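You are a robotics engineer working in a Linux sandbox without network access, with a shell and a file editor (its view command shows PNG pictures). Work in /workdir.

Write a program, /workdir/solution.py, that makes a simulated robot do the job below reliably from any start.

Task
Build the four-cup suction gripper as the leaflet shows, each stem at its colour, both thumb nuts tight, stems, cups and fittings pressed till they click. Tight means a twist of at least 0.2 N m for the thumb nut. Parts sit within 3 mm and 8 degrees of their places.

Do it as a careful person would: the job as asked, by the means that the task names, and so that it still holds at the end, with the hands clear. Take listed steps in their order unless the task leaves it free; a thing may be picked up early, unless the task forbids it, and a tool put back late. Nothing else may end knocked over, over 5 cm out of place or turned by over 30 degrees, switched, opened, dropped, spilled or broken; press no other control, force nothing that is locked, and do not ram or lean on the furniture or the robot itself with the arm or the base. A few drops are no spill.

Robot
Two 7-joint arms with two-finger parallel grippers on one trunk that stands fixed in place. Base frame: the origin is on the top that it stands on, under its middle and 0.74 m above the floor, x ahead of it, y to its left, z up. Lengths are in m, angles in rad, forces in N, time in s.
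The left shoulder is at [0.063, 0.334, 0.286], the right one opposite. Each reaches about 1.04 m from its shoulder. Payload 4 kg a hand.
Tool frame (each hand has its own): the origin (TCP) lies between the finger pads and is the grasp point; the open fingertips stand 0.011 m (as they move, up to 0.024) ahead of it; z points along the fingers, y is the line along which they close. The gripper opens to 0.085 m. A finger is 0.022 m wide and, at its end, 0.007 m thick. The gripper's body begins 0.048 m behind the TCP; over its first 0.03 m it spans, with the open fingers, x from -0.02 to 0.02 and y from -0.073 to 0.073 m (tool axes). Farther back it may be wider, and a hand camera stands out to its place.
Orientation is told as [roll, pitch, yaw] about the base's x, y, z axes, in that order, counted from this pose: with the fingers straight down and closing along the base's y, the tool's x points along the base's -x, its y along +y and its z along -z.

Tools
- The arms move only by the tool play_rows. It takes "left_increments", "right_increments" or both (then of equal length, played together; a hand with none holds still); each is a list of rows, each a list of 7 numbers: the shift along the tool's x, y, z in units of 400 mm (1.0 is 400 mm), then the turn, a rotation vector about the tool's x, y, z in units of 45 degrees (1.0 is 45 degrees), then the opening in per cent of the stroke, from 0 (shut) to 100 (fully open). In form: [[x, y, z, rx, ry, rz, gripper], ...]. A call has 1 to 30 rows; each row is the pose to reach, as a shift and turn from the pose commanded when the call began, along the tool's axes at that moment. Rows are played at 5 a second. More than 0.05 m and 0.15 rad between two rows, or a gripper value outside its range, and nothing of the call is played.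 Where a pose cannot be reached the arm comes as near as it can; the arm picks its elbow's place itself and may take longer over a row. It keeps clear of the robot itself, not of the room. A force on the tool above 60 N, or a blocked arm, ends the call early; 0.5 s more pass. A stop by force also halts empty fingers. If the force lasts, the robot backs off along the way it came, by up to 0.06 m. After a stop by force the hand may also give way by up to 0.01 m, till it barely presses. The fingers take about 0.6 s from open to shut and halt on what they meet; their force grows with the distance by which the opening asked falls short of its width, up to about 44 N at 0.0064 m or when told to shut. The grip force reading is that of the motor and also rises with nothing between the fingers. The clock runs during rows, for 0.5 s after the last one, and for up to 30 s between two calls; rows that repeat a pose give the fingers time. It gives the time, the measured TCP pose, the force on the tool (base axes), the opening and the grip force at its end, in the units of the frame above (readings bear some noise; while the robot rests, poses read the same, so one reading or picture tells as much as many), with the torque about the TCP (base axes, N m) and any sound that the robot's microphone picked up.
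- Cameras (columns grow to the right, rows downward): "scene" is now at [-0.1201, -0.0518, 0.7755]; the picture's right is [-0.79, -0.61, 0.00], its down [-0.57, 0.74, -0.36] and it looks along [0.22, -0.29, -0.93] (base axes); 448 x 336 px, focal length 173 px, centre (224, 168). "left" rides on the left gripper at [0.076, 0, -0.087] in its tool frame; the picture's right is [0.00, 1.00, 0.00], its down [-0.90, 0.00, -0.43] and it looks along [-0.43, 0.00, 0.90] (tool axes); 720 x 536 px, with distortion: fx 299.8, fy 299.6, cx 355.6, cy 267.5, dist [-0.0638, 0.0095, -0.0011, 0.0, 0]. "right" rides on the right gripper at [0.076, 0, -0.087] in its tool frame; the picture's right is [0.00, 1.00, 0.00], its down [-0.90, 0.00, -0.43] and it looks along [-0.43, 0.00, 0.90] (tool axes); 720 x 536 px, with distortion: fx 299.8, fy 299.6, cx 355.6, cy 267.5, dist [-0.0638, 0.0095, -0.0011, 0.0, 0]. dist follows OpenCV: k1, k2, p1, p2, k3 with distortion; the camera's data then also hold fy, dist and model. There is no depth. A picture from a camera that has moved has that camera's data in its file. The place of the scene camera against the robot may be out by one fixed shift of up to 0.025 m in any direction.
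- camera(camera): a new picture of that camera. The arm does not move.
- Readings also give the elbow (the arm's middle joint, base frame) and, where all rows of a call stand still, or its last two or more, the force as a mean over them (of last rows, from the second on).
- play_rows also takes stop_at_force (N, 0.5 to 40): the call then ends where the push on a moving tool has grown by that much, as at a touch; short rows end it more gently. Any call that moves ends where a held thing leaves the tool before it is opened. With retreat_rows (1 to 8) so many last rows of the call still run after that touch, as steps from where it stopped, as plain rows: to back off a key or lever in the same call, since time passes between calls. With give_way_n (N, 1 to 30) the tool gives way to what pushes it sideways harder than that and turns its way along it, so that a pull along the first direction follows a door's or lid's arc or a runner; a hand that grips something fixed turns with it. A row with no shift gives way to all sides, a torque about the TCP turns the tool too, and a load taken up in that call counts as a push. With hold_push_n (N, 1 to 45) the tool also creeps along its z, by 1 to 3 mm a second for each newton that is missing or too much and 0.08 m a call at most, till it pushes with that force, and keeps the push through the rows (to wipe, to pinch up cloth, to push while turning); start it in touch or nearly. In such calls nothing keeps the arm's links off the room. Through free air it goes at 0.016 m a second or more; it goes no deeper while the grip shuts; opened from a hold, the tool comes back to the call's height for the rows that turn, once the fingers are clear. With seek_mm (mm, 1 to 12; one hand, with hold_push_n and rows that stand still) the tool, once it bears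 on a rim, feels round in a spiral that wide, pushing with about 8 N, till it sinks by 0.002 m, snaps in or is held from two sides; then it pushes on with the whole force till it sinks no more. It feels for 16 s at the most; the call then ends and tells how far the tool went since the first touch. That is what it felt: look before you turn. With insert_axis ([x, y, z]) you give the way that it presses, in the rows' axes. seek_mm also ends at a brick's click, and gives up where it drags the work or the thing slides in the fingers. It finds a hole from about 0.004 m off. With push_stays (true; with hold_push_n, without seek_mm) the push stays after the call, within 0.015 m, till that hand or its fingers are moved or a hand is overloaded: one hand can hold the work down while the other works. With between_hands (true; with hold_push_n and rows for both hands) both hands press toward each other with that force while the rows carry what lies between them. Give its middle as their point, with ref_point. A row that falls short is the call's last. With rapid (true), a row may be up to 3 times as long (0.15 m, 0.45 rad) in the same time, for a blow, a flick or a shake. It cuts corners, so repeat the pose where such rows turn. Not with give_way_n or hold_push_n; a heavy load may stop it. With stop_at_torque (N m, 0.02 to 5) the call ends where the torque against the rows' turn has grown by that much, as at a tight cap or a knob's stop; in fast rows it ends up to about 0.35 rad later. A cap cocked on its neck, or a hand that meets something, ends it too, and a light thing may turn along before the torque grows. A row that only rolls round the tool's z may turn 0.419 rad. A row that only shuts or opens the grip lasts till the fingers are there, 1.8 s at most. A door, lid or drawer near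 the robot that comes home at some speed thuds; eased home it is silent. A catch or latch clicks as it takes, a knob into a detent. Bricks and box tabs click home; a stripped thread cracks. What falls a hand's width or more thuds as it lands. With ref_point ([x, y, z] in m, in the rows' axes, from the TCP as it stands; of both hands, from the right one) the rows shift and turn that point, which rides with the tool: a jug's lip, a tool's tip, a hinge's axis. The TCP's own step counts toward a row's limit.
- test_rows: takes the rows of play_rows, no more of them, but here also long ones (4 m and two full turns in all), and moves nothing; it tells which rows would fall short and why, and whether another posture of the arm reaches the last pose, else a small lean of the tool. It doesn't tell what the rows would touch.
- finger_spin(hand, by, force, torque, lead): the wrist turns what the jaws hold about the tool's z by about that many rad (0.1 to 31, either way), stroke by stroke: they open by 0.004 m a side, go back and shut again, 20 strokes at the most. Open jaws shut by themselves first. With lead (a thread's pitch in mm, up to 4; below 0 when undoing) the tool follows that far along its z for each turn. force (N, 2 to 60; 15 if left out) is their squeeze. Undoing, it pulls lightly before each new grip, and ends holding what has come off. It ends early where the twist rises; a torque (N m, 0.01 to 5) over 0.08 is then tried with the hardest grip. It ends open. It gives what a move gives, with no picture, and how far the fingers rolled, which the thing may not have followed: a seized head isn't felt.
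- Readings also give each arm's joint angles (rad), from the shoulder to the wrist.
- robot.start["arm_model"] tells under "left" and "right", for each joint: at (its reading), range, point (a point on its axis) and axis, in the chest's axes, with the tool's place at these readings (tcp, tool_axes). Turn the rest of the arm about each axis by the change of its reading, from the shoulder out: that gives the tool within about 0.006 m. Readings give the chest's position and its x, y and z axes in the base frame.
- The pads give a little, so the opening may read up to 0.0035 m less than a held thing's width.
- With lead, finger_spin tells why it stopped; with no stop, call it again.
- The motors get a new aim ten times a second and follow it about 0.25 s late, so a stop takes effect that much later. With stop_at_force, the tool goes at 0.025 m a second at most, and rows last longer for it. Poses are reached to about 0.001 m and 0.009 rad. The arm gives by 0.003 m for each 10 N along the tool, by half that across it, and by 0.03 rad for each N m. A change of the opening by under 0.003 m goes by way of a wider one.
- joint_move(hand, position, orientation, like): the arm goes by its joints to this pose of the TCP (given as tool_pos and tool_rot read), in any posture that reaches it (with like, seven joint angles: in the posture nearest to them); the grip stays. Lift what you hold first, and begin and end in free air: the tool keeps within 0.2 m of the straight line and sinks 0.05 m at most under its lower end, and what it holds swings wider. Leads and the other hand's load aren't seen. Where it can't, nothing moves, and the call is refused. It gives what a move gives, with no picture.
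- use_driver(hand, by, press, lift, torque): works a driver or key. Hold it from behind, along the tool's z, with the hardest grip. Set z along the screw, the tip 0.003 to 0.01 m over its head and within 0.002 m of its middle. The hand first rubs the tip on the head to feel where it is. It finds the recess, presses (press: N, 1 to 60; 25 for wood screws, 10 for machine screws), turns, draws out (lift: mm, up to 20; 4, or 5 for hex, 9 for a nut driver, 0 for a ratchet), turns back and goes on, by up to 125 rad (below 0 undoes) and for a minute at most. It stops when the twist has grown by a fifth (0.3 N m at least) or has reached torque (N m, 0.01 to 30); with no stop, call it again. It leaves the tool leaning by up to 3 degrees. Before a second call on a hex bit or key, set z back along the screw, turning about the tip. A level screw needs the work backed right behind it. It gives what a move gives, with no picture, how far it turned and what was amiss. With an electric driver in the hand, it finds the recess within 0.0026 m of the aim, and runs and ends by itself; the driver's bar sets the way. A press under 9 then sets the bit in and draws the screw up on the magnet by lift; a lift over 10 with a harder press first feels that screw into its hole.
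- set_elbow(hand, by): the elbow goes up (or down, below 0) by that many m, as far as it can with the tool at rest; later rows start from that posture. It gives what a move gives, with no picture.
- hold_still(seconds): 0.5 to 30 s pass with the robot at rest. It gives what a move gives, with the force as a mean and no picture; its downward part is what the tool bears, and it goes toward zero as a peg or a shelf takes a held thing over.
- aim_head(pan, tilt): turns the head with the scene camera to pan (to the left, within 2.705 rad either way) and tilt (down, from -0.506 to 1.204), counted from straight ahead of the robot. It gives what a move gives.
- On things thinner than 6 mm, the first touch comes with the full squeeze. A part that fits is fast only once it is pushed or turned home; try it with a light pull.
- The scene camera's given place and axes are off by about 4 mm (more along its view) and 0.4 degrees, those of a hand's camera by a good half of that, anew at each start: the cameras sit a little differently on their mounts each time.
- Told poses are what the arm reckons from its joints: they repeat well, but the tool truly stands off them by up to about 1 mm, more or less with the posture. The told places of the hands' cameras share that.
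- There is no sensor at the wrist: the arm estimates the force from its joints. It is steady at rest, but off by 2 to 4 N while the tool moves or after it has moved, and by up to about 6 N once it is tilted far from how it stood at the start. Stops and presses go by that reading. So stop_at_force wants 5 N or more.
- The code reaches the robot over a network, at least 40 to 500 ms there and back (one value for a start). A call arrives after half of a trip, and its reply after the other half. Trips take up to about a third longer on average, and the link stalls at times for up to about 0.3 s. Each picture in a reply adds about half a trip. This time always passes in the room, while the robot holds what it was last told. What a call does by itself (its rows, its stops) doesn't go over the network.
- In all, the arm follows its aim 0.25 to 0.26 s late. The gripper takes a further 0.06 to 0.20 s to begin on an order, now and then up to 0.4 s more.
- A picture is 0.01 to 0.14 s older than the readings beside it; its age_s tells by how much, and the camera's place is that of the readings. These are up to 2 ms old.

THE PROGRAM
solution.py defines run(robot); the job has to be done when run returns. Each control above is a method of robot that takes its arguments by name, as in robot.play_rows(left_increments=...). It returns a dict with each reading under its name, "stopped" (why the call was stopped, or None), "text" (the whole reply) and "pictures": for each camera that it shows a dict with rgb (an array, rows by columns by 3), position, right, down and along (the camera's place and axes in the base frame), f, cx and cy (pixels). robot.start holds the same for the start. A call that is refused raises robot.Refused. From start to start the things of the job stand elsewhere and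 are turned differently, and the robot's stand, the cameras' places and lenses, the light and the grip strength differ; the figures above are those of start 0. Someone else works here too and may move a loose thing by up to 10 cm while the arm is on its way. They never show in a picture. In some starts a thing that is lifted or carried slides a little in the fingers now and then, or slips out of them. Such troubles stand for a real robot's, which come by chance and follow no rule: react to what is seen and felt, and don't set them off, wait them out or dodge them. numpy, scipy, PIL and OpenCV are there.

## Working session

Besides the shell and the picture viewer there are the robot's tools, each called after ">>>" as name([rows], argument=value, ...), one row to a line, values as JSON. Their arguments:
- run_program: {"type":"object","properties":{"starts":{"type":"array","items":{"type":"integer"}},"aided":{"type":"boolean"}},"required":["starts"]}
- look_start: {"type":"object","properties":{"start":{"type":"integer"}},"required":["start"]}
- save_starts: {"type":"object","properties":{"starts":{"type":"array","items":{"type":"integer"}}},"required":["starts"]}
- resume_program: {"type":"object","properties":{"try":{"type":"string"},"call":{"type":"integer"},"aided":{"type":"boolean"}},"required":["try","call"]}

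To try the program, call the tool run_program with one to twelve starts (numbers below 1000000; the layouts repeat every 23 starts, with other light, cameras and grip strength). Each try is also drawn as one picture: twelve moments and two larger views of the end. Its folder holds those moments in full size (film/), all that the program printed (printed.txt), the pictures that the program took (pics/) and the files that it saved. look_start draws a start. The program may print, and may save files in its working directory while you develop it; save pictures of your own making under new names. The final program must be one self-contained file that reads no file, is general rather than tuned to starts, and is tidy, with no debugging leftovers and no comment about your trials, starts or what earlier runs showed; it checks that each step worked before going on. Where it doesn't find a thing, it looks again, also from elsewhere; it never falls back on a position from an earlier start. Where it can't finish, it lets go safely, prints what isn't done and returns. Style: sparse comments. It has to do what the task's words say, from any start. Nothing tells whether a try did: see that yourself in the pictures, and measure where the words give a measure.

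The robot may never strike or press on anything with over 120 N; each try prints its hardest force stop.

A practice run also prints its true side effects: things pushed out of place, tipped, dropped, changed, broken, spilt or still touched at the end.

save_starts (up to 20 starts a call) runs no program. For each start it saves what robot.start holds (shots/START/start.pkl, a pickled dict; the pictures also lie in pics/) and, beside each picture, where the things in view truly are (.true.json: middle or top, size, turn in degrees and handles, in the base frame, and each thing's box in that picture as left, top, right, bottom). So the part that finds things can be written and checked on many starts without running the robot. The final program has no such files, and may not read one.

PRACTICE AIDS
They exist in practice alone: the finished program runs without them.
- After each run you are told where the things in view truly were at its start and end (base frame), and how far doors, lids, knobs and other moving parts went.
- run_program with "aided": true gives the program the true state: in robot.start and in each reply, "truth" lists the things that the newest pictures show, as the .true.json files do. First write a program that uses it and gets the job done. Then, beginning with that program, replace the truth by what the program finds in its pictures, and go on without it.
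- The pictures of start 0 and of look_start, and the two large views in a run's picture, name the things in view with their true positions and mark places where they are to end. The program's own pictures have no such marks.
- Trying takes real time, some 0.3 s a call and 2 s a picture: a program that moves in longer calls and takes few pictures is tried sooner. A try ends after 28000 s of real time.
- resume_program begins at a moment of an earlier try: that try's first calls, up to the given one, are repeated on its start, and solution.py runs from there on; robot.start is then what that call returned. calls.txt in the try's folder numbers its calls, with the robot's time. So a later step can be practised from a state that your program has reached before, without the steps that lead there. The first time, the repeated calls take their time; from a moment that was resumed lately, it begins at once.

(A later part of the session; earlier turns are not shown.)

>>> run_program(starts=[29,30,31,32,33,34,35,36,37,38,39,40], aided=true)

```text
start 29: the program ran to its end; ended at 1162 s after 516 calls; force stops 0; side effects: none; picture: runs/022_start29/film.png
truly, at the start (base frame, m): gripper body middle [0.216, -0.317, 0.03], turned 71.0 degrees; filter plug middle [0.247, -0.725, 0.015], turned -90.0 degrees; filter plug middle [0.29, -0.695, 0.015], turned -90.0 degrees; filter plug middle [0.29, -0.545, 0.015], turned -90.0 degrees; filter plug middle [0.247, -0.515, 0.015], turned -90.0 degrees; gasket middle [0.196, -0.62, 0.022], turned 90.0 degrees; port plate middle [0.114, -0.62, 0.025], turned 90.0 degrees; thumb nut middle [0.248, -0.65, 0.016], turned -90.0 degrees; thumb nut middle [0.248, -0.59, 0.016], turned -90.0 degrees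; hose coupler middle [0.274, -0.081, 0.031], turned 90.0 degrees; vacuum sensor middle [0.274, -0.011, 0.029], turned 90.0 degrees; brass silencer middle [0.273, 0.059, 0.033], turned 90.0 degrees; red cup stem middle [0.129, 0.018, 0.038], turned 90.0 degrees; yellow cup stem middle [0.129, -0.102, 0.038], turned 90.0 degrees; green cup stem middle [0.128, 0.078, 0.038], turned 90.0 degrees; blue cup stem middle [0.129, -0.042, 0.038], turned 90.0 degrees
truly, at the end (base frame, m): gripper body middle [0.306, -0.315, 0.03], turned 89.0 degrees; filter plug middle [0.304, -0.411, 0.027], turned -143.0 degrees; filter plug middle [0.306, -0.347, 0.027], turned -125.0 degrees; filter plug middle [0.307, -0.284, 0.027], turned -23.0 degrees; filter plug middle [0.307, -0.22, 0.027], turned -40.0 degrees; gasket middle [0.306, -0.315, 0.037], turned 89.0 degrees; port plate middle [0.306, -0.315, 0.043], turned 89.0 degrees; thumb nut middle [0.248, -0.65, 0.016], turned -90.0 degrees; thumb nut middle [0.307, -0.251, 0.056], turned -127.0 degrees; hose coupler middle [0.274, -0.081, 0.031], turned 90.0 degrees; vacuum sensor middle [0.274, -0.011, 0.029], turned 90.0 degrees; brass silencer middle [0.273, 0.059, 0.033], turned 90.0 degrees; red cup stem middle [0.129, 0.018, 0.038], turned 90.0 degrees; yellow cup stem middle [0.129, -0.102, 0.038], turned 90.0 degrees; green cup stem middle [0.128, 0.078, 0.038], turned 90.0 degrees; blue cup stem middle [0.129, -0.042, 0.038], turned 90.0 degrees
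#248 thumb nut: it does not get tight; trying again
#376 thumb nut: it does not get tight; trying again
#515 Stopped: the body could not be brought within reach. Not done: thumb nuts, fittings, stems, cups, putting the gripper back.

start 30: the program ran to its end; ended at 499 s after 223 calls; force stops 0; side effects: none; picture: runs/022_start30/film.png
truly, at the start (base frame, m): gripper body middle [0.188, -0.321, 0.03], turned 88.0 degrees; filter plug middle [0.247, -0.725, 0.015], turned -90.0 degrees; filter plug middle [0.29, -0.695, 0.015], turned -90.0 degrees; filter plug middle [0.29, -0.545, 0.015], turned -90.0 degrees; filter plug middle [0.247, -0.515, 0.015], turned -90.0 degrees; gasket middle [0.196, -0.62, 0.022], turned 90.0 degrees; port plate middle [0.114, -0.62, 0.025], turned 90.0 degrees; thumb nut middle [0.248, -0.65, 0.016], turned -90.0 degrees; thumb nut middle [0.248, -0.59, 0.016], turned -90.0 degrees; hose coupler middle [0.267, -0.07, 0.031], turned 90.0 degrees; vacuum sensor middle [0.267, 0.0, 0.029], turned 90.0 degrees; brass silencer middle [0.267, 0.07, 0.033], turned 90.0 degrees; red cup stem middle [0.122, 0.03, 0.038], turned 90.0 degrees; yellow cup stem middle [0.122, -0.09, 0.038], turned 90.0 degrees; green cup stem middle [0.122, 0.09, 0.038], turned 90.0 degrees; blue cup stem middle [0.122, -0.03, 0.038], turned 90.0 degrees
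truly, at the end (base frame, m): gripper body middle [0.309, -0.31, 0.03], turned 89.0 degrees; filter plug middle [0.308, -0.406, 0.027], turned -141.0 degrees; filter plug middle [0.309, -0.342, 0.027], turned -141.0 degrees; filter plug middle [0.308, -0.278, 0.027], turned -27.0 degrees; gasket middle [0.309, -0.31, 0.037], turned 89.0 degrees; port plate middle [0.309, -0.309, 0.043], turned 90.0 degrees; thumb nut middle [0.308, -0.374, 0.061], turned 83.0 degrees; thumb nut middle [0.31, -0.246, 0.056], turned -111.0 degrees; hose coupler middle [0.267, -0.07, 0.031], turned 90.0 degrees; vacuum sensor middle [0.267, 0.0, 0.029], turned 90.0 degrees; brass silencer middle [0.267, 0.07, 0.033], turned 90.0 degrees; red cup stem middle [0.122, 0.03, 0.038], turned 90.0 degrees; yellow cup stem middle [0.122, -0.09, 0.038], turned 90.0 degrees; green cup stem middle [0.122, 0.09, 0.038], turned 90.0 degrees; blue cup stem middle [0.122, -0.03, 0.038], turned 90.0 degrees; bellows cup middle [0.194, -0.09, 0.025], turned -90.0 degrees
#220 Stopped: row 1 steps farther than a row can; nothing moved. Not done: thumb nuts, fittings, stems, cups, putting the gripper back.

start 31: the program ran to its end; ended at 1184 s after 591 calls; force stops 0; side effects: none; picture: runs/022_start31/film.png
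truly, at the start (base frame, m): gripper body middle [0.208, -0.311, 0.03], turned 99.0 degrees; filter plug middle [0.247, -0.725, 0.015], turned -90.0 degrees; filter plug middle [0.29, -0.695, 0.015], turned -90.0 degrees; filter plug middle [0.29, -0.545, 0.015], turned -90.0 degrees; filter plug middle [0.247, -0.515, 0.015], turned -90.0 degrees; gasket middle [0.196, -0.62, 0.022], turned 90.0 degrees; port plate middle [0.114, -0.62, 0.025], turned 90.0 degrees; thumb nut middle [0.248, -0.65, 0.016], turned -90.0 degrees; thumb nut middle [0.248, -0.59, 0.016], turned -90.0 degrees; hose coupler middle [0.267, -0.07, 0.031], turned 90.0 degrees; vacuum sensor middle [0.267, 0.0, 0.029], turned 90.0 degrees; brass silencer middle [0.267, 0.07, 0.033], turned 90.0 degrees; bellows cup middle [0.194, -0.09, 0.025], turned -90.0 degrees; bellows cup middle [0.194, -0.03, 0.025], turned -90.0 degrees; bellows cup middle [0.194, 0.03, 0.025], turned -90.0 degrees; bellows cup middle [0.194, 0.09, 0.025], turned -90.0 degrees
truly, at the end (base frame, m): gripper body middle [0.238, -0.311, 0.03], turned 95.0 degrees; gasket middle [0.238, -0.31, 0.037], turned 95.0 degrees; port plate middle [0.239, -0.311, 0.043], turned 95.0 degrees; thumb nut middle [0.245, -0.375, 0.056], turned -119.0 degrees; thumb nut middle [0.232, -0.247, 0.056], turned -93.0 degrees; hose coupler middle [0.251, -0.438, 0.046], turned 86.0 degrees; vacuum sensor middle [0.239, -0.311, 0.057], turned 87.0 degrees; brass silencer middle [0.226, -0.184, 0.047], turned 103.0 degrees; red cup stem middle [0.248, -0.407, 0.066], turned 88.0 degrees; yellow cup stem middle [0.242, -0.343, 0.066], turned 167.0 degrees; green cup stem middle [0.236, -0.279, 0.066], turned 167.0 degrees; blue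 cup stem middle [0.23, -0.215, 0.066], turned 95.0 degrees; bellows cup middle [0.248, -0.407, 0.102], turned -94.0 degrees; bellows cup middle [0.242, -0.343, 0.102], turned -94.0 degrees; bellows cup middle [0.236, -0.279, 0.102], turned -92.0 degrees; bellows cup middle [0.23, -0.215, 0.102], turned -83.0 degrees
#67 filter plug: it is not in its pocket; trying again
#126 gasket: it does not sit in its place; trying again
#170 port plate: it does not sit in its place; trying again
#361 thumb nut: it does not get tight; trying again
#591 The gripper is built.

start 32: the program ran to its end; ended at 393 s after 204 calls; force stops 0; side effects: none; picture: runs/022_start32/film.png
truly, at the start (base frame, m): gripper body middle [0.216, -0.304, 0.03], turned 76.0 degrees; filter plug middle [0.224, -0.724, 0.015], turned -95.0 degrees; filter plug middle [0.269, -0.698, 0.015], turned -95.0 degrees; filter plug middle [0.282, -0.549, 0.015], turned -95.0 degrees; filter plug middle [0.242, -0.515, 0.015], turned -95.0 degrees; gasket middle [0.182, -0.615, 0.022], turned 85.0 degrees; port plate middle [0.1, -0.608, 0.025], turned 85.0 degrees; thumb nut middle [0.231, -0.65, 0.016], turned -95.0 degrees; thumb nut middle [0.236, -0.59, 0.016], turned -95.0 degrees; hose coupler middle [0.267, -0.07, 0.031], turned 90.0 degrees; vacuum sensor middle [0.267, 0.0, 0.029], turned 90.0 degrees; brass silencer middle [0.267, 0.07, 0.033], turned 90.0 degrees; red cup stem middle [0.122, 0.03, 0.038], turned 90.0 degrees; yellow cup stem middle [0.122, -0.09, 0.038], turned 90.0 degrees; green cup stem middle [0.122, 0.09, 0.038], turned 90.0 degrees; blue cup stem middle [0.122, -0.03, 0.038], turned 90.0 degrees
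truly, at the end (base frame, m): gripper body middle [0.308, -0.309, 0.03], turned 89.0 degrees; filter plug middle [0.309, -0.213, 0.027], turned -34.0 degrees; gasket middle [0.308, -0.31, 0.037], turned 90.0 degrees; port plate middle [0.309, -0.31, 0.044], turned 89.0 degrees; thumb nut middle [0.231, -0.65, 0.016], turned -95.0 degrees; thumb nut middle [0.309, -0.245, 0.061], turned 85.0 degrees; hose coupler middle [0.267, -0.07, 0.031], turned 90.0 degrees; vacuum sensor middle [0.267, 0.0, 0.029], turned 90.0 degrees; brass silencer middle [0.267, 0.07, 0.033], turned 90.0 degrees; red cup stem middle [0.122, 0.03, 0.038], turned 90.0 degrees; yellow cup stem middle [0.122, -0.09, 0.038], turned 90.0 degrees; green cup stem middle [0.122, 0.09, 0.038], turned 90.0 degrees; blue cup stem middle [0.122, -0.03, 0.038], turned 90.0 degrees; bellows cup middle [0.194, -0.03, 0.025], turned -90.0 degrees; bellows cup middle [0.194, 0.03, 0.025], turned -90.0 degrees; bellows cup middle [0.194, 0.09, 0.025], turned -90.0 degrees
#74 filter plug: it slipped out of the fingers; trying again
#154 port plate: it does not sit in its place; trying again
#201 Stopped: row 1 steps farther than a row can; nothing moved. Not done: thumb nuts, fittings, stems, cups, putting the gripper back.

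start 33: the program ran to its end; ended at 1694 s after 852 calls; force stops 0; side effects: none; picture: runs/022_start33/film.png
truly, at the start (base frame, m): gripper body middle [0.22, -0.304, 0.03], turned 86.0 degrees; filter plug middle [0.247, -0.725, 0.015], turned -90.0 degrees; filter plug middle [0.29, -0.695, 0.015], turned -90.0 degrees; filter plug middle [0.29, -0.545, 0.015], turned -90.0 degrees; filter plug middle [0.247, -0.515, 0.015], turned -90.0 degrees; gasket middle [0.196, -0.62, 0.022], turned 90.0 degrees; port plate middle [0.114, -0.62, 0.025], turned 90.0 degrees; thumb nut middle [0.248, -0.65, 0.016], turned -90.0 degrees; thumb nut middle [0.248, -0.59, 0.016], turned -90.0 degrees; hose coupler middle [0.267, -0.07, 0.031], turned 90.0 degrees; vacuum sensor middle [0.267, 0.0, 0.029], turned 90.0 degrees; brass silencer middle [0.267, 0.07, 0.033], turned 90.0 degrees; green cup stem middle [0.122, 0.09, 0.038], turned 90.0 degrees; bellows cup middle [0.194, -0.09, 0.025], turned -90.0 degrees; bellows cup middle [0.194, -0.03, 0.025], turned -90.0 degrees; bellows cup middle [0.194, 0.03, 0.025], turned -90.0 degrees
truly, at the end (base frame, m): gripper body middle [0.308, -0.309, 0.03], turned 90.0 degrees; gasket middle [0.309, -0.309, 0.037], turned 90.0 degrees; port plate middle [0.308, -0.309, 0.043], turned 90.0 degrees; thumb nut middle [0.308, -0.373, 0.056], turned 157.0 degrees; thumb nut middle [0.308, -0.245, 0.056], turned -107.0 degrees; hose coupler middle [0.308, -0.437, 0.046], turned 60.0 degrees; vacuum sensor middle [0.308, -0.309, 0.057], turned 91.0 degrees; red cup stem middle [0.308, -0.405, 0.066], turned 86.0 degrees; green cup stem middle [0.299, -0.529, 0.016], turned 175.0 degrees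; bellows cup middle [0.194, -0.09, 0.025], turned -90.0 degrees; bellows cup middle [0.194, -0.03, 0.025], turned -90.0 degrees; bellows cup middle [0.194, 0.03, 0.025], turned -90.0 degrees; bellows cup middle [0.194, 0.09, 0.025], turned -90.0 degrees; parts board middle [0.202, -0.62, 0.01], turned 90.0 degrees
#41 filter plug: it is not where it was; trying again
#235 thumb nut: it slipped out of the fingers; trying again
#260 thumb nut: it is not on its stud; trying again
#318 thumb nut: it is not on its stud; trying again
#362 thumb nut: it is not where it was; trying again
#556 green stem: it does not click; trying again
#571 green stem: it does not click; trying again
#636 green stem: it does not click; trying again
#651 green stem: it does not click; trying again
#690 green stem: it does not click; trying again
#705 green stem: it does not click; trying again
#737 green stem: it does not click; trying again
#753 green stem: it does not click; trying again
#784 green stem: it does not click; trying again
#799 green stem: it does not click; trying again
#831 green stem: it does not click; trying again
#846 green stem: it does not click; trying again
#847 Stopped: the green stem could not be fitted. Not done: stems, cups, putting the gripper back.

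start 34: the program ran to its end; ended at 2264 s after 1151 calls; force stops 0; side effects: none; picture: runs/022_start34/film.png
truly, at the start (base frame, m): gripper body middle [0.22, -0.296, 0.03], turned 89.0 degrees; filter plug middle [0.219, -0.723, 0.015], turned -92.0 degrees; filter plug middle [0.263, -0.695, 0.015], turned -92.0 degrees; filter plug middle [0.269, -0.545, 0.015], turned -92.0 degrees; filter plug middle [0.227, -0.513, 0.015], turned -92.0 degrees; gasket middle [0.172, -0.616, 0.022], turned 88.0 degrees; port plate middle [0.09, -0.613, 0.025], turned 88.0 degrees; thumb nut middle [0.223, -0.648, 0.016], turned -92.0 degrees; thumb nut middle [0.225, -0.588, 0.016], turned -92.0 degrees; hose coupler middle [0.267, -0.07, 0.031], turned 90.0 degrees; vacuum sensor middle [0.267, 0.0, 0.029], turned 90.0 degrees; brass silencer middle [0.267, 0.07, 0.033], turned 90.0 degrees; red cup stem middle [0.122, 0.03, 0.038], turned 90.0 degrees; yellow cup stem middle [0.122, -0.09, 0.038], turned 90.0 degrees; green cup stem middle [0.122, 0.09, 0.038], turned 90.0 degrees; blue cup stem middle [0.122, -0.03, 0.038], turned 90.0 degrees
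truly, at the end (base frame, m): gripper body middle [0.235, -0.305, 0.03], turned 88.0 degrees; gasket middle [0.236, -0.305, 0.037], turned 88.0 degrees; port plate middle [0.236, -0.305, 0.043], turned 88.0 degrees; thumb nut middle [0.233, -0.369, 0.056], turned -126.0 degrees; thumb nut middle [0.237, -0.241, 0.056], turned -106.0 degrees; hose coupler middle [0.231, -0.433, 0.046], turned 82.0 degrees; vacuum sensor middle [0.236, -0.305, 0.057], turned 86.0 degrees; brass silencer middle [0.239, -0.177, 0.047], turned 99.0 degrees; red cup stem middle [0.233, -0.401, 0.066], turned 84.0 degrees; yellow cup stem middle [0.235, -0.337, 0.066], turned 156.0 degrees; green cup stem middle [0.237, -0.274, 0.066], turned -177.0 degrees; blue cup stem middle [0.239, -0.21, 0.066], turned 86.0 degrees; bellows cup middle [0.233, -0.401, 0.102], turned -111.0 degrees; bellows cup middle [0.235, -0.337, 0.102], turned -99.0 degrees; bellows cup middle [0.237, -0.274, 0.102], turned -103.0 degrees; bellows cup middle [0.239, -0.21, 0.102], turned -93.0 degrees
#133 port plate: it does not sit in its place; trying again
#162 port plate: it does not sit in its place; trying again
#193 port plate: it does not sit in its place; trying again
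#231 port plate: it does not sit in its place; trying again
#260 port plate: it does not sit in its place; trying again
#298 port plate: it does not sit in its place; trying again
#330 port plate: it does not sit in its place; trying again
#359 port plate: it does not sit in its place; trying again
#596 thumb nut: it does not get tight; trying again
#761 green stem: it does not click; trying again
#776 green stem: it does not click; trying again
#841 green stem: it does not click; trying again
#856 green stem: it does not click; trying again
#889 green stem: it does not click; trying again
#905 green stem: it does not click; trying again
#934 green stem: it does not click; trying again
#947 green stem: the arm cannot be straightened; trying again
#1150 The gripper is built.

start 35: the program ran to its end; ended at 518 s after 228 calls; force stops 0; side effects: none; picture: runs/022_start35/film.png
truly, at the start (base frame, m): gripper body middle [0.183, -0.298, 0.03], turned 95.0 degrees; filter plug middle [0.247, -0.725, 0.015], turned -90.0 degrees; filter plug middle [0.29, -0.695, 0.015], turned -90.0 degrees; filter plug middle [0.29, -0.545, 0.015], turned -90.0 degrees; filter plug middle [0.247, -0.515, 0.015], turned -90.0 degrees; gasket middle [0.196, -0.62, 0.022], turned 90.0 degrees; port plate middle [0.114, -0.62, 0.025], turned 90.0 degrees; thumb nut middle [0.248, -0.65, 0.016], turned -90.0 degrees; thumb nut middle [0.248, -0.59, 0.016], turned -90.0 degrees; hose coupler middle [0.275, -0.055, 0.031], turned 95.0 degrees; vacuum sensor middle [0.269, 0.014, 0.029], turned 95.0 degrees; brass silencer middle [0.262, 0.084, 0.033], turned 95.0 degrees; red cup stem middle [0.121, 0.031, 0.038], turned 95.0 degrees; yellow cup stem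 middle [0.133, -0.089, 0.038], turned 95.0 degrees; green cup stem middle [0.116, 0.09, 0.038], turned 95.0 degrees; blue cup stem middle [0.127, -0.029, 0.038], turned 95.0 degrees
truly, at the end (base frame, m): gripper body middle [0.309, -0.304, 0.03], turned 90.0 degrees; filter plug middle [0.309, -0.336, 0.027], turned -140.0 degrees; filter plug middle [0.309, -0.272, 0.027], turned -56.0 degrees; gasket middle [0.309, -0.304, 0.037], turned 90.0 degrees; port plate middle [0.309, -0.303, 0.043], turned 90.0 degrees; thumb nut middle [0.309, -0.368, 0.061], turned 85.0 degrees; thumb nut middle [0.308, -0.24, 0.056], turned -105.0 degrees; hose coupler middle [0.275, -0.055, 0.031], turned 95.0 degrees; vacuum sensor middle [0.269, 0.014, 0.029], turned 95.0 degrees; brass silencer middle [0.262, 0.084, 0.033], turned 95.0 degrees; red cup stem middle [0.121, 0.031, 0.038], turned 95.0 degrees; yellow cup stem middle [0.133, -0.089, 0.038], turned 95.0 degrees; green cup stem middle [0.116, 0.09, 0.038], turned 95.0 degrees; blue cup stem middle [0.127, -0.029, 0.038], turned 95.0 degrees; bellows cup middle [0.204, -0.082, 0.025], turned -85.0 degrees; bellows cup middle [0.199, -0.022, 0.025], turned -85.0 degrees
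#55 filter plug: it is not where it was; trying again
#225 Stopped: row 1 steps farther than a row can; nothing moved. Not done: thumb nuts, fittings, stems, cups, putting the gripper back.

start 36: the program ran to its end; ended at 367 s after 166 calls; force stops 0; side effects: none; picture: runs/022_start36/film.png
truly, at the start (base frame, m): gripper body middle [0.211, -0.315, 0.03], turned 99.0 degrees; filter plug middle [0.242, -0.72, 0.015], turned -88.0 degrees; filter plug middle [0.284, -0.689, 0.015], turned -88.0 degrees; filter plug middle [0.279, -0.539, 0.015], turned -88.0 degrees; filter plug middle [0.235, -0.51, 0.015], turned -88.0 degrees; gasket middle [0.188, -0.617, 0.022], turned 92.0 degrees; port plate middle [0.106, -0.62, 0.025], turned 92.0 degrees; thumb nut middle [0.241, -0.645, 0.016], turned -88.0 degrees; thumb nut middle [0.239, -0.585, 0.016], turned -88.0 degrees; hose coupler middle [0.269, -0.059, 0.031], turned 90.0 degrees; vacuum sensor middle [0.269, 0.011, 0.029], turned 90.0 degrees; brass silencer middle [0.269, 0.081, 0.033], turned 90.0 degrees; red cup stem middle [0.124, 0.04, 0.038], turned 90.0 degrees; yellow cup stem middle [0.124, -0.08, 0.038], turned 90.0 degrees; green cup stem middle [0.124, 0.1, 0.038], turned 90.0 degrees; blue cup stem middle [0.124, -0.02, 0.038], turned 90.0 degrees
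truly, at the end (base frame, m): gripper body middle [0.307, -0.303, 0.03], turned 89.0 degrees; filter plug middle [0.308, -0.208, 0.027], turned -40.0 degrees; gasket middle [0.307, -0.303, 0.037], turned 90.0 degrees; port plate middle [0.307, -0.304, 0.044], turned 89.0 degrees; thumb nut middle [0.241, -0.645, 0.016], turned -88.0 degrees; thumb nut middle [0.308, -0.239, 0.061], turned 98.0 degrees; hose coupler middle [0.269, -0.059, 0.031], turned 90.0 degrees; vacuum sensor middle [0.269, 0.011, 0.029], turned 90.0 degrees; brass silencer middle [0.269, 0.081, 0.033], turned 90.0 degrees; red cup stem middle [0.124, 0.04, 0.038], turned 90.0 degrees; yellow cup stem middle [0.124, -0.08, 0.038], turned 90.0 degrees; green cup stem middle [0.124, 0.1, 0.038], turned 90.0 degrees; blue cup stem middle [0.124, -0.02, 0.038], turned 90.0 degrees; bellows cup middle [0.196, -0.079, 0.025], turned -90.0 degrees; bellows cup middle [0.196, -0.019, 0.025], turned -90.0 degrees; bellows cup middle [0.196, 0.041, 0.025], turned -90.0 degrees
#136 thumb nut: it slipped out of the fingers; trying again
#163 Stopped: row 1 steps farther than a row can; nothing moved. Not done: thumb nuts, fittings, stems, cups, putting the gripper back.

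start 37: the program ran to its end; ended at 393 s after 166 calls; force stops 0; side effects: none; picture: runs/022_start37/film.png
truly, at the start (base frame, m): gripper body middle [0.194, -0.322, 0.03], turned 100.0 degrees; filter plug middle [0.247, -0.725, 0.015], turned -90.0 degrees; filter plug middle [0.29, -0.695, 0.015], turned -90.0 degrees; filter plug middle [0.29, -0.545, 0.015], turned -90.0 degrees; filter plug middle [0.247, -0.515, 0.015], turned -90.0 degrees; gasket middle [0.196, -0.62, 0.022], turned 90.0 degrees; port plate middle [0.114, -0.62, 0.025], turned 90.0 degrees; thumb nut middle [0.248, -0.65, 0.016], turned -90.0 degrees; thumb nut middle [0.248, -0.59, 0.016], turned -90.0 degrees; hose coupler middle [0.267, -0.07, 0.031], turned 90.0 degrees; vacuum sensor middle [0.267, 0.0, 0.029], turned 90.0 degrees; brass silencer middle [0.267, 0.07, 0.033], turned 90.0 degrees; red cup stem middle [0.122, 0.03, 0.038], turned 90.0 degrees; yellow cup stem middle [0.122, -0.09, 0.038], turned 90.0 degrees; green cup stem middle [0.122, 0.09, 0.038], turned 90.0 degrees; blue cup stem middle [0.122, -0.03, 0.038], turned 90.0 degrees
truly, at the end (base frame, m): gripper body middle [0.31, -0.309, 0.03], turned 90.0 degrees; filter plug middle [0.311, -0.214, 0.027], turned -38.0 degrees; gasket middle [0.31, -0.309, 0.037], turned 90.0 degrees; port plate middle [0.311, -0.309, 0.044], turned 90.0 degrees; thumb nut middle [0.248, -0.65, 0.016], turned -90.0 degrees; thumb nut middle [0.311, -0.245, 0.061], turned 98.0 degrees; vacuum sensor middle [0.267, 0.0, 0.029], turned 90.0 degrees; brass silencer middle [0.267, 0.07, 0.033], turned 90.0 degrees; green cup stem middle [0.122, 0.09, 0.038], turned 90.0 degrees; bellows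 cup middle [0.194, 0.03, 0.025], turned -90.0 degrees; bellows cup middle [0.194, 0.09, 0.025], turned -90.0 degrees; parts board middle [0.202, 0.0, 0.01], turned 90.0 degrees; parts board middle [0.202, -0.62, 0.01], turned 90.0 degrees; leaflet middle [-0.124, -0.298, 0.133], turned 87.0 degrees
#163 Stopped: row 1 steps farther than a row can; nothing moved. Not done: thumb nuts, fittings, stems, cups, putting the gripper back.

start 38: the program ran to its end; ended at 1527 s after 815 calls; force stops 0; side effects: none; picture: runs/022_start38/film.png
truly, at the start (base frame, m): gripper body middle [0.215, -0.313, 0.03], turned 87.0 degrees; filter plug middle [0.239, -0.722, 0.015], turned -91.0 degrees; filter plug middle [0.283, -0.693, 0.015], turned -91.0 degrees; filter plug middle [0.286, -0.543, 0.015], turned -91.0 degrees; filter plug middle [0.243, -0.512, 0.015], turned -91.0 degrees; gasket middle [0.19, -0.616, 0.022], turned 89.0 degrees; port plate middle [0.108, -0.615, 0.025], turned 89.0 degrees; thumb nut middle [0.242, -0.647, 0.016], turned -91.0 degrees; thumb nut middle [0.243, -0.587, 0.016], turned -91.0 degrees; hose coupler middle [0.274, -0.07, 0.031], turned 92.0 degrees; vacuum sensor middle [0.271, 0.0, 0.029], turned 92.0 degrees; brass silencer middle [0.268, 0.07, 0.033], turned 92.0 degrees; red cup stem middle [0.125, 0.023, 0.038], turned 92.0 degrees; yellow cup stem middle [0.13, -0.096, 0.038], turned 92.0 degrees; green cup stem middle [0.122, 0.083, 0.038], turned 92.0 degrees; blue cup stem middle [0.127, -0.036, 0.038], turned 92.0 degrees
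truly, at the end (base frame, m): gripper body middle [0.306, -0.31, 0.03], turned 89.0 degrees; gasket middle [0.306, -0.31, 0.037], turned 89.0 degrees; port plate middle [0.307, -0.31, 0.043], turned 89.0 degrees; thumb nut middle [0.305, -0.374, 0.056], turned -125.0 degrees; thumb nut middle [0.308, -0.246, 0.056], turned -118.0 degrees; hose coupler middle [0.304, -0.438, 0.046], turned 84.0 degrees; vacuum sensor middle [0.307, -0.31, 0.057], turned 88.0 degrees; brass silencer middle [0.309, -0.182, 0.047], turned 98.0 degrees; red cup stem middle [0.305, -0.406, 0.066], turned 79.0 degrees; yellow cup stem middle [0.306, -0.342, 0.066], turned 160.0 degrees; green cup stem middle [0.279, -0.619, 0.035], turned -4.0 degrees; blue cup stem middle [0.127, -0.036, 0.038], turned 92.0 degrees; bellows cup middle [0.202, -0.093, 0.025], turned -88.0 degrees; bellows cup middle [0.199, -0.033, 0.025], turned -88.0 degrees; bellows cup middle [0.197, 0.027, 0.025], turned -88.0 degrees; bellows cup middle [0.194, 0.086, 0.025], turned -88.0 degrees
#263 thumb nut: it does not get tight; trying again
#533 green stem: it does not click; trying again
#549 green stem: it does not click; trying again
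#581 green stem: it does not click; trying again
#596 green stem: it does not click; trying again
#625 green stem: it does not click; trying again
#641 green stem: it does not click; trying again
#671 green stem: it does not click; trying again
#814 Stopped: the green stem could not be fitted. Not done: stems, cups, putting the gripper back.

start 39: the program ran to its end; ended at 549 s after 253 calls; force stops 0; side effects: none; picture: runs/022_start39/film.png
truly, at the start (base frame, m): gripper body middle [0.184, -0.297, 0.03], turned 94.0 degrees; filter plug middle [0.223, -0.723, 0.015], turned -92.0 degrees; filter plug middle [0.267, -0.695, 0.015], turned -92.0 degrees; filter plug middle [0.274, -0.545, 0.015], turned -92.0 degrees; filter plug middle [0.232, -0.513, 0.015], turned -92.0 degrees; gasket middle [0.177, -0.616, 0.022], turned 88.0 degrees; port plate middle [0.095, -0.612, 0.025], turned 88.0 degrees; thumb nut middle [0.227, -0.648, 0.016], turned -92.0 degrees; thumb nut middle [0.23, -0.588, 0.016], turned -92.0 degrees; hose coupler middle [0.267, -0.07, 0.031], turned 90.0 degrees; vacuum sensor middle [0.267, 0.0, 0.029], turned 90.0 degrees; brass silencer middle [0.267, 0.07, 0.033], turned 90.0 degrees; red cup stem middle [0.122, 0.03, 0.038], turned 90.0 degrees; yellow cup stem middle [0.122, -0.09, 0.038], turned 90.0 degrees; green cup stem middle [0.122, 0.09, 0.038], turned 90.0 degrees; blue cup stem middle [0.122, -0.03, 0.038], turned 90.0 degrees
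truly, at the end (base frame, m): gripper body middle [0.308, -0.304, 0.03], turned 90.0 degrees; filter plug middle [0.308, -0.337, 0.027], turned -141.0 degrees; filter plug middle [0.308, -0.272, 0.027], turned -136.0 degrees; gasket middle [0.308, -0.304, 0.037], turned 90.0 degrees; port plate middle [0.308, -0.304, 0.043], turned 90.0 degrees; thumb nut middle [0.308, -0.368, 0.062], turned 101.0 degrees; thumb nut middle [0.307, -0.24, 0.056], turned -120.0 degrees; hose coupler middle [0.267, -0.07, 0.031], turned 90.0 degrees; vacuum sensor middle [0.267, 0.0, 0.029], turned 90.0 degrees; brass silencer middle [0.267, 0.07, 0.033], turned 90.0 degrees; red cup stem middle [0.122, 0.03, 0.038], turned 90.0 degrees; yellow cup stem middle [0.122, -0.09, 0.038], turned 90.0 degrees; green cup stem middle [0.122, 0.09, 0.038], turned 90.0 degrees; blue cup stem middle [0.122, -0.03, 0.038], turned 90.0 degrees; bellows cup middle [0.194, -0.09, 0.025], turned -90.0 degrees; bellows cup middle [0.194, -0.03, 0.025], turned -90.0 degrees
#250 Stopped: row 1 steps farther than a row can; nothing moved. Not done: thumb nuts, fittings, stems, cups, putting the gripper back.

start 40: the program ran to its end; ended at 1301 s after 589 calls; force stops 0; side effects: none; picture: runs/022_start40/film.png
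truly, at the start (base frame, m): gripper body middle [0.213, -0.32, 0.03], turned 102.0 degrees; filter plug middle [0.247, -0.725, 0.015], turned -90.0 degrees; filter plug middle [0.29, -0.695, 0.015], turned -90.0 degrees; filter plug middle [0.29, -0.545, 0.015], turned -90.0 degrees; filter plug middle [0.247, -0.515, 0.015], turned -90.0 degrees; gasket middle [0.196, -0.62, 0.022], turned 90.0 degrees; port plate middle [0.114, -0.62, 0.025], turned 90.0 degrees; thumb nut middle [0.248, -0.65, 0.016], turned -90.0 degrees; thumb nut middle [0.248, -0.59, 0.016], turned -90.0 degrees; hose coupler middle [0.278, -0.066, 0.031], turned 94.0 degrees; vacuum sensor middle [0.273, 0.004, 0.029], turned 94.0 degrees; brass silencer middle [0.268, 0.074, 0.033], turned 94.0 degrees; red cup stem middle [0.126, 0.023, 0.038], turned 94.0 degrees; yellow cup stem middle [0.135, -0.097, 0.038], turned 94.0 degrees; green cup stem middle [0.122, 0.083, 0.038], turned 94.0 degrees; blue cup stem middle [0.131, -0.037, 0.038], turned 94.0 degrees
truly, at the end (base frame, m): gripper body middle [0.231, -0.314, 0.03], turned 101.0 degrees; gasket middle [0.231, -0.314, 0.037], turned 101.0 degrees; port plate middle [0.231, -0.314, 0.043], turned 101.0 degrees; thumb nut middle [0.243, -0.377, 0.056], turned -115.0 degrees; thumb nut middle [0.219, -0.251, 0.056], turned -85.0 degrees; hose coupler middle [0.255, -0.44, 0.046], turned 94.0 degrees; vacuum sensor middle [0.231, -0.314, 0.057], turned 105.0 degrees; brass silencer middle [0.206, -0.189, 0.047], turned 112.0 degrees; red cup stem middle [0.248, -0.408, 0.066], turned 104.0 degrees; yellow cup stem middle [0.237, -0.345, 0.066], turned 176.0 degrees; green cup stem middle [0.225, -0.282, 0.066], turned 178.0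 degrees; blue cup stem middle [0.213, -0.219, 0.066], turned 113.0 degrees; bellows cup middle [0.248, -0.408, 0.102], turned -98.0 degrees; bellows cup middle [0.237, -0.345, 0.102], turned -94.0 degrees; bellows cup middle [0.225, -0.282, 0.102], turned -83.0 degrees; bellows cup middle [0.213, -0.219, 0.102], turned -78.0 degrees
#83 filter plug: it is not where it was; trying again
#316 thumb nut: it does not get tight; trying again
#589 The gripper is built.
```

```bash
cd /workdir; wc -l src/*.py; ls runs | tail -15
```

```text
  111 src/a_geom.py
  119 src/b_shot.py
  195 src/c_fit.py
  110 src/d_kit.py
  167 src/e_arm.py
  166 src/f_find.py
  210 src/g_room.py
  214 src/h_hand.py
  480 src/i_job.py
 1772 total
020_start27
020_start28
021_start25
022_start29
022_start30
022_start31
022_start32
022_start33
022_start34
022_start35
022_start36
022_start37
022_start38
022_start39
022_start40
```

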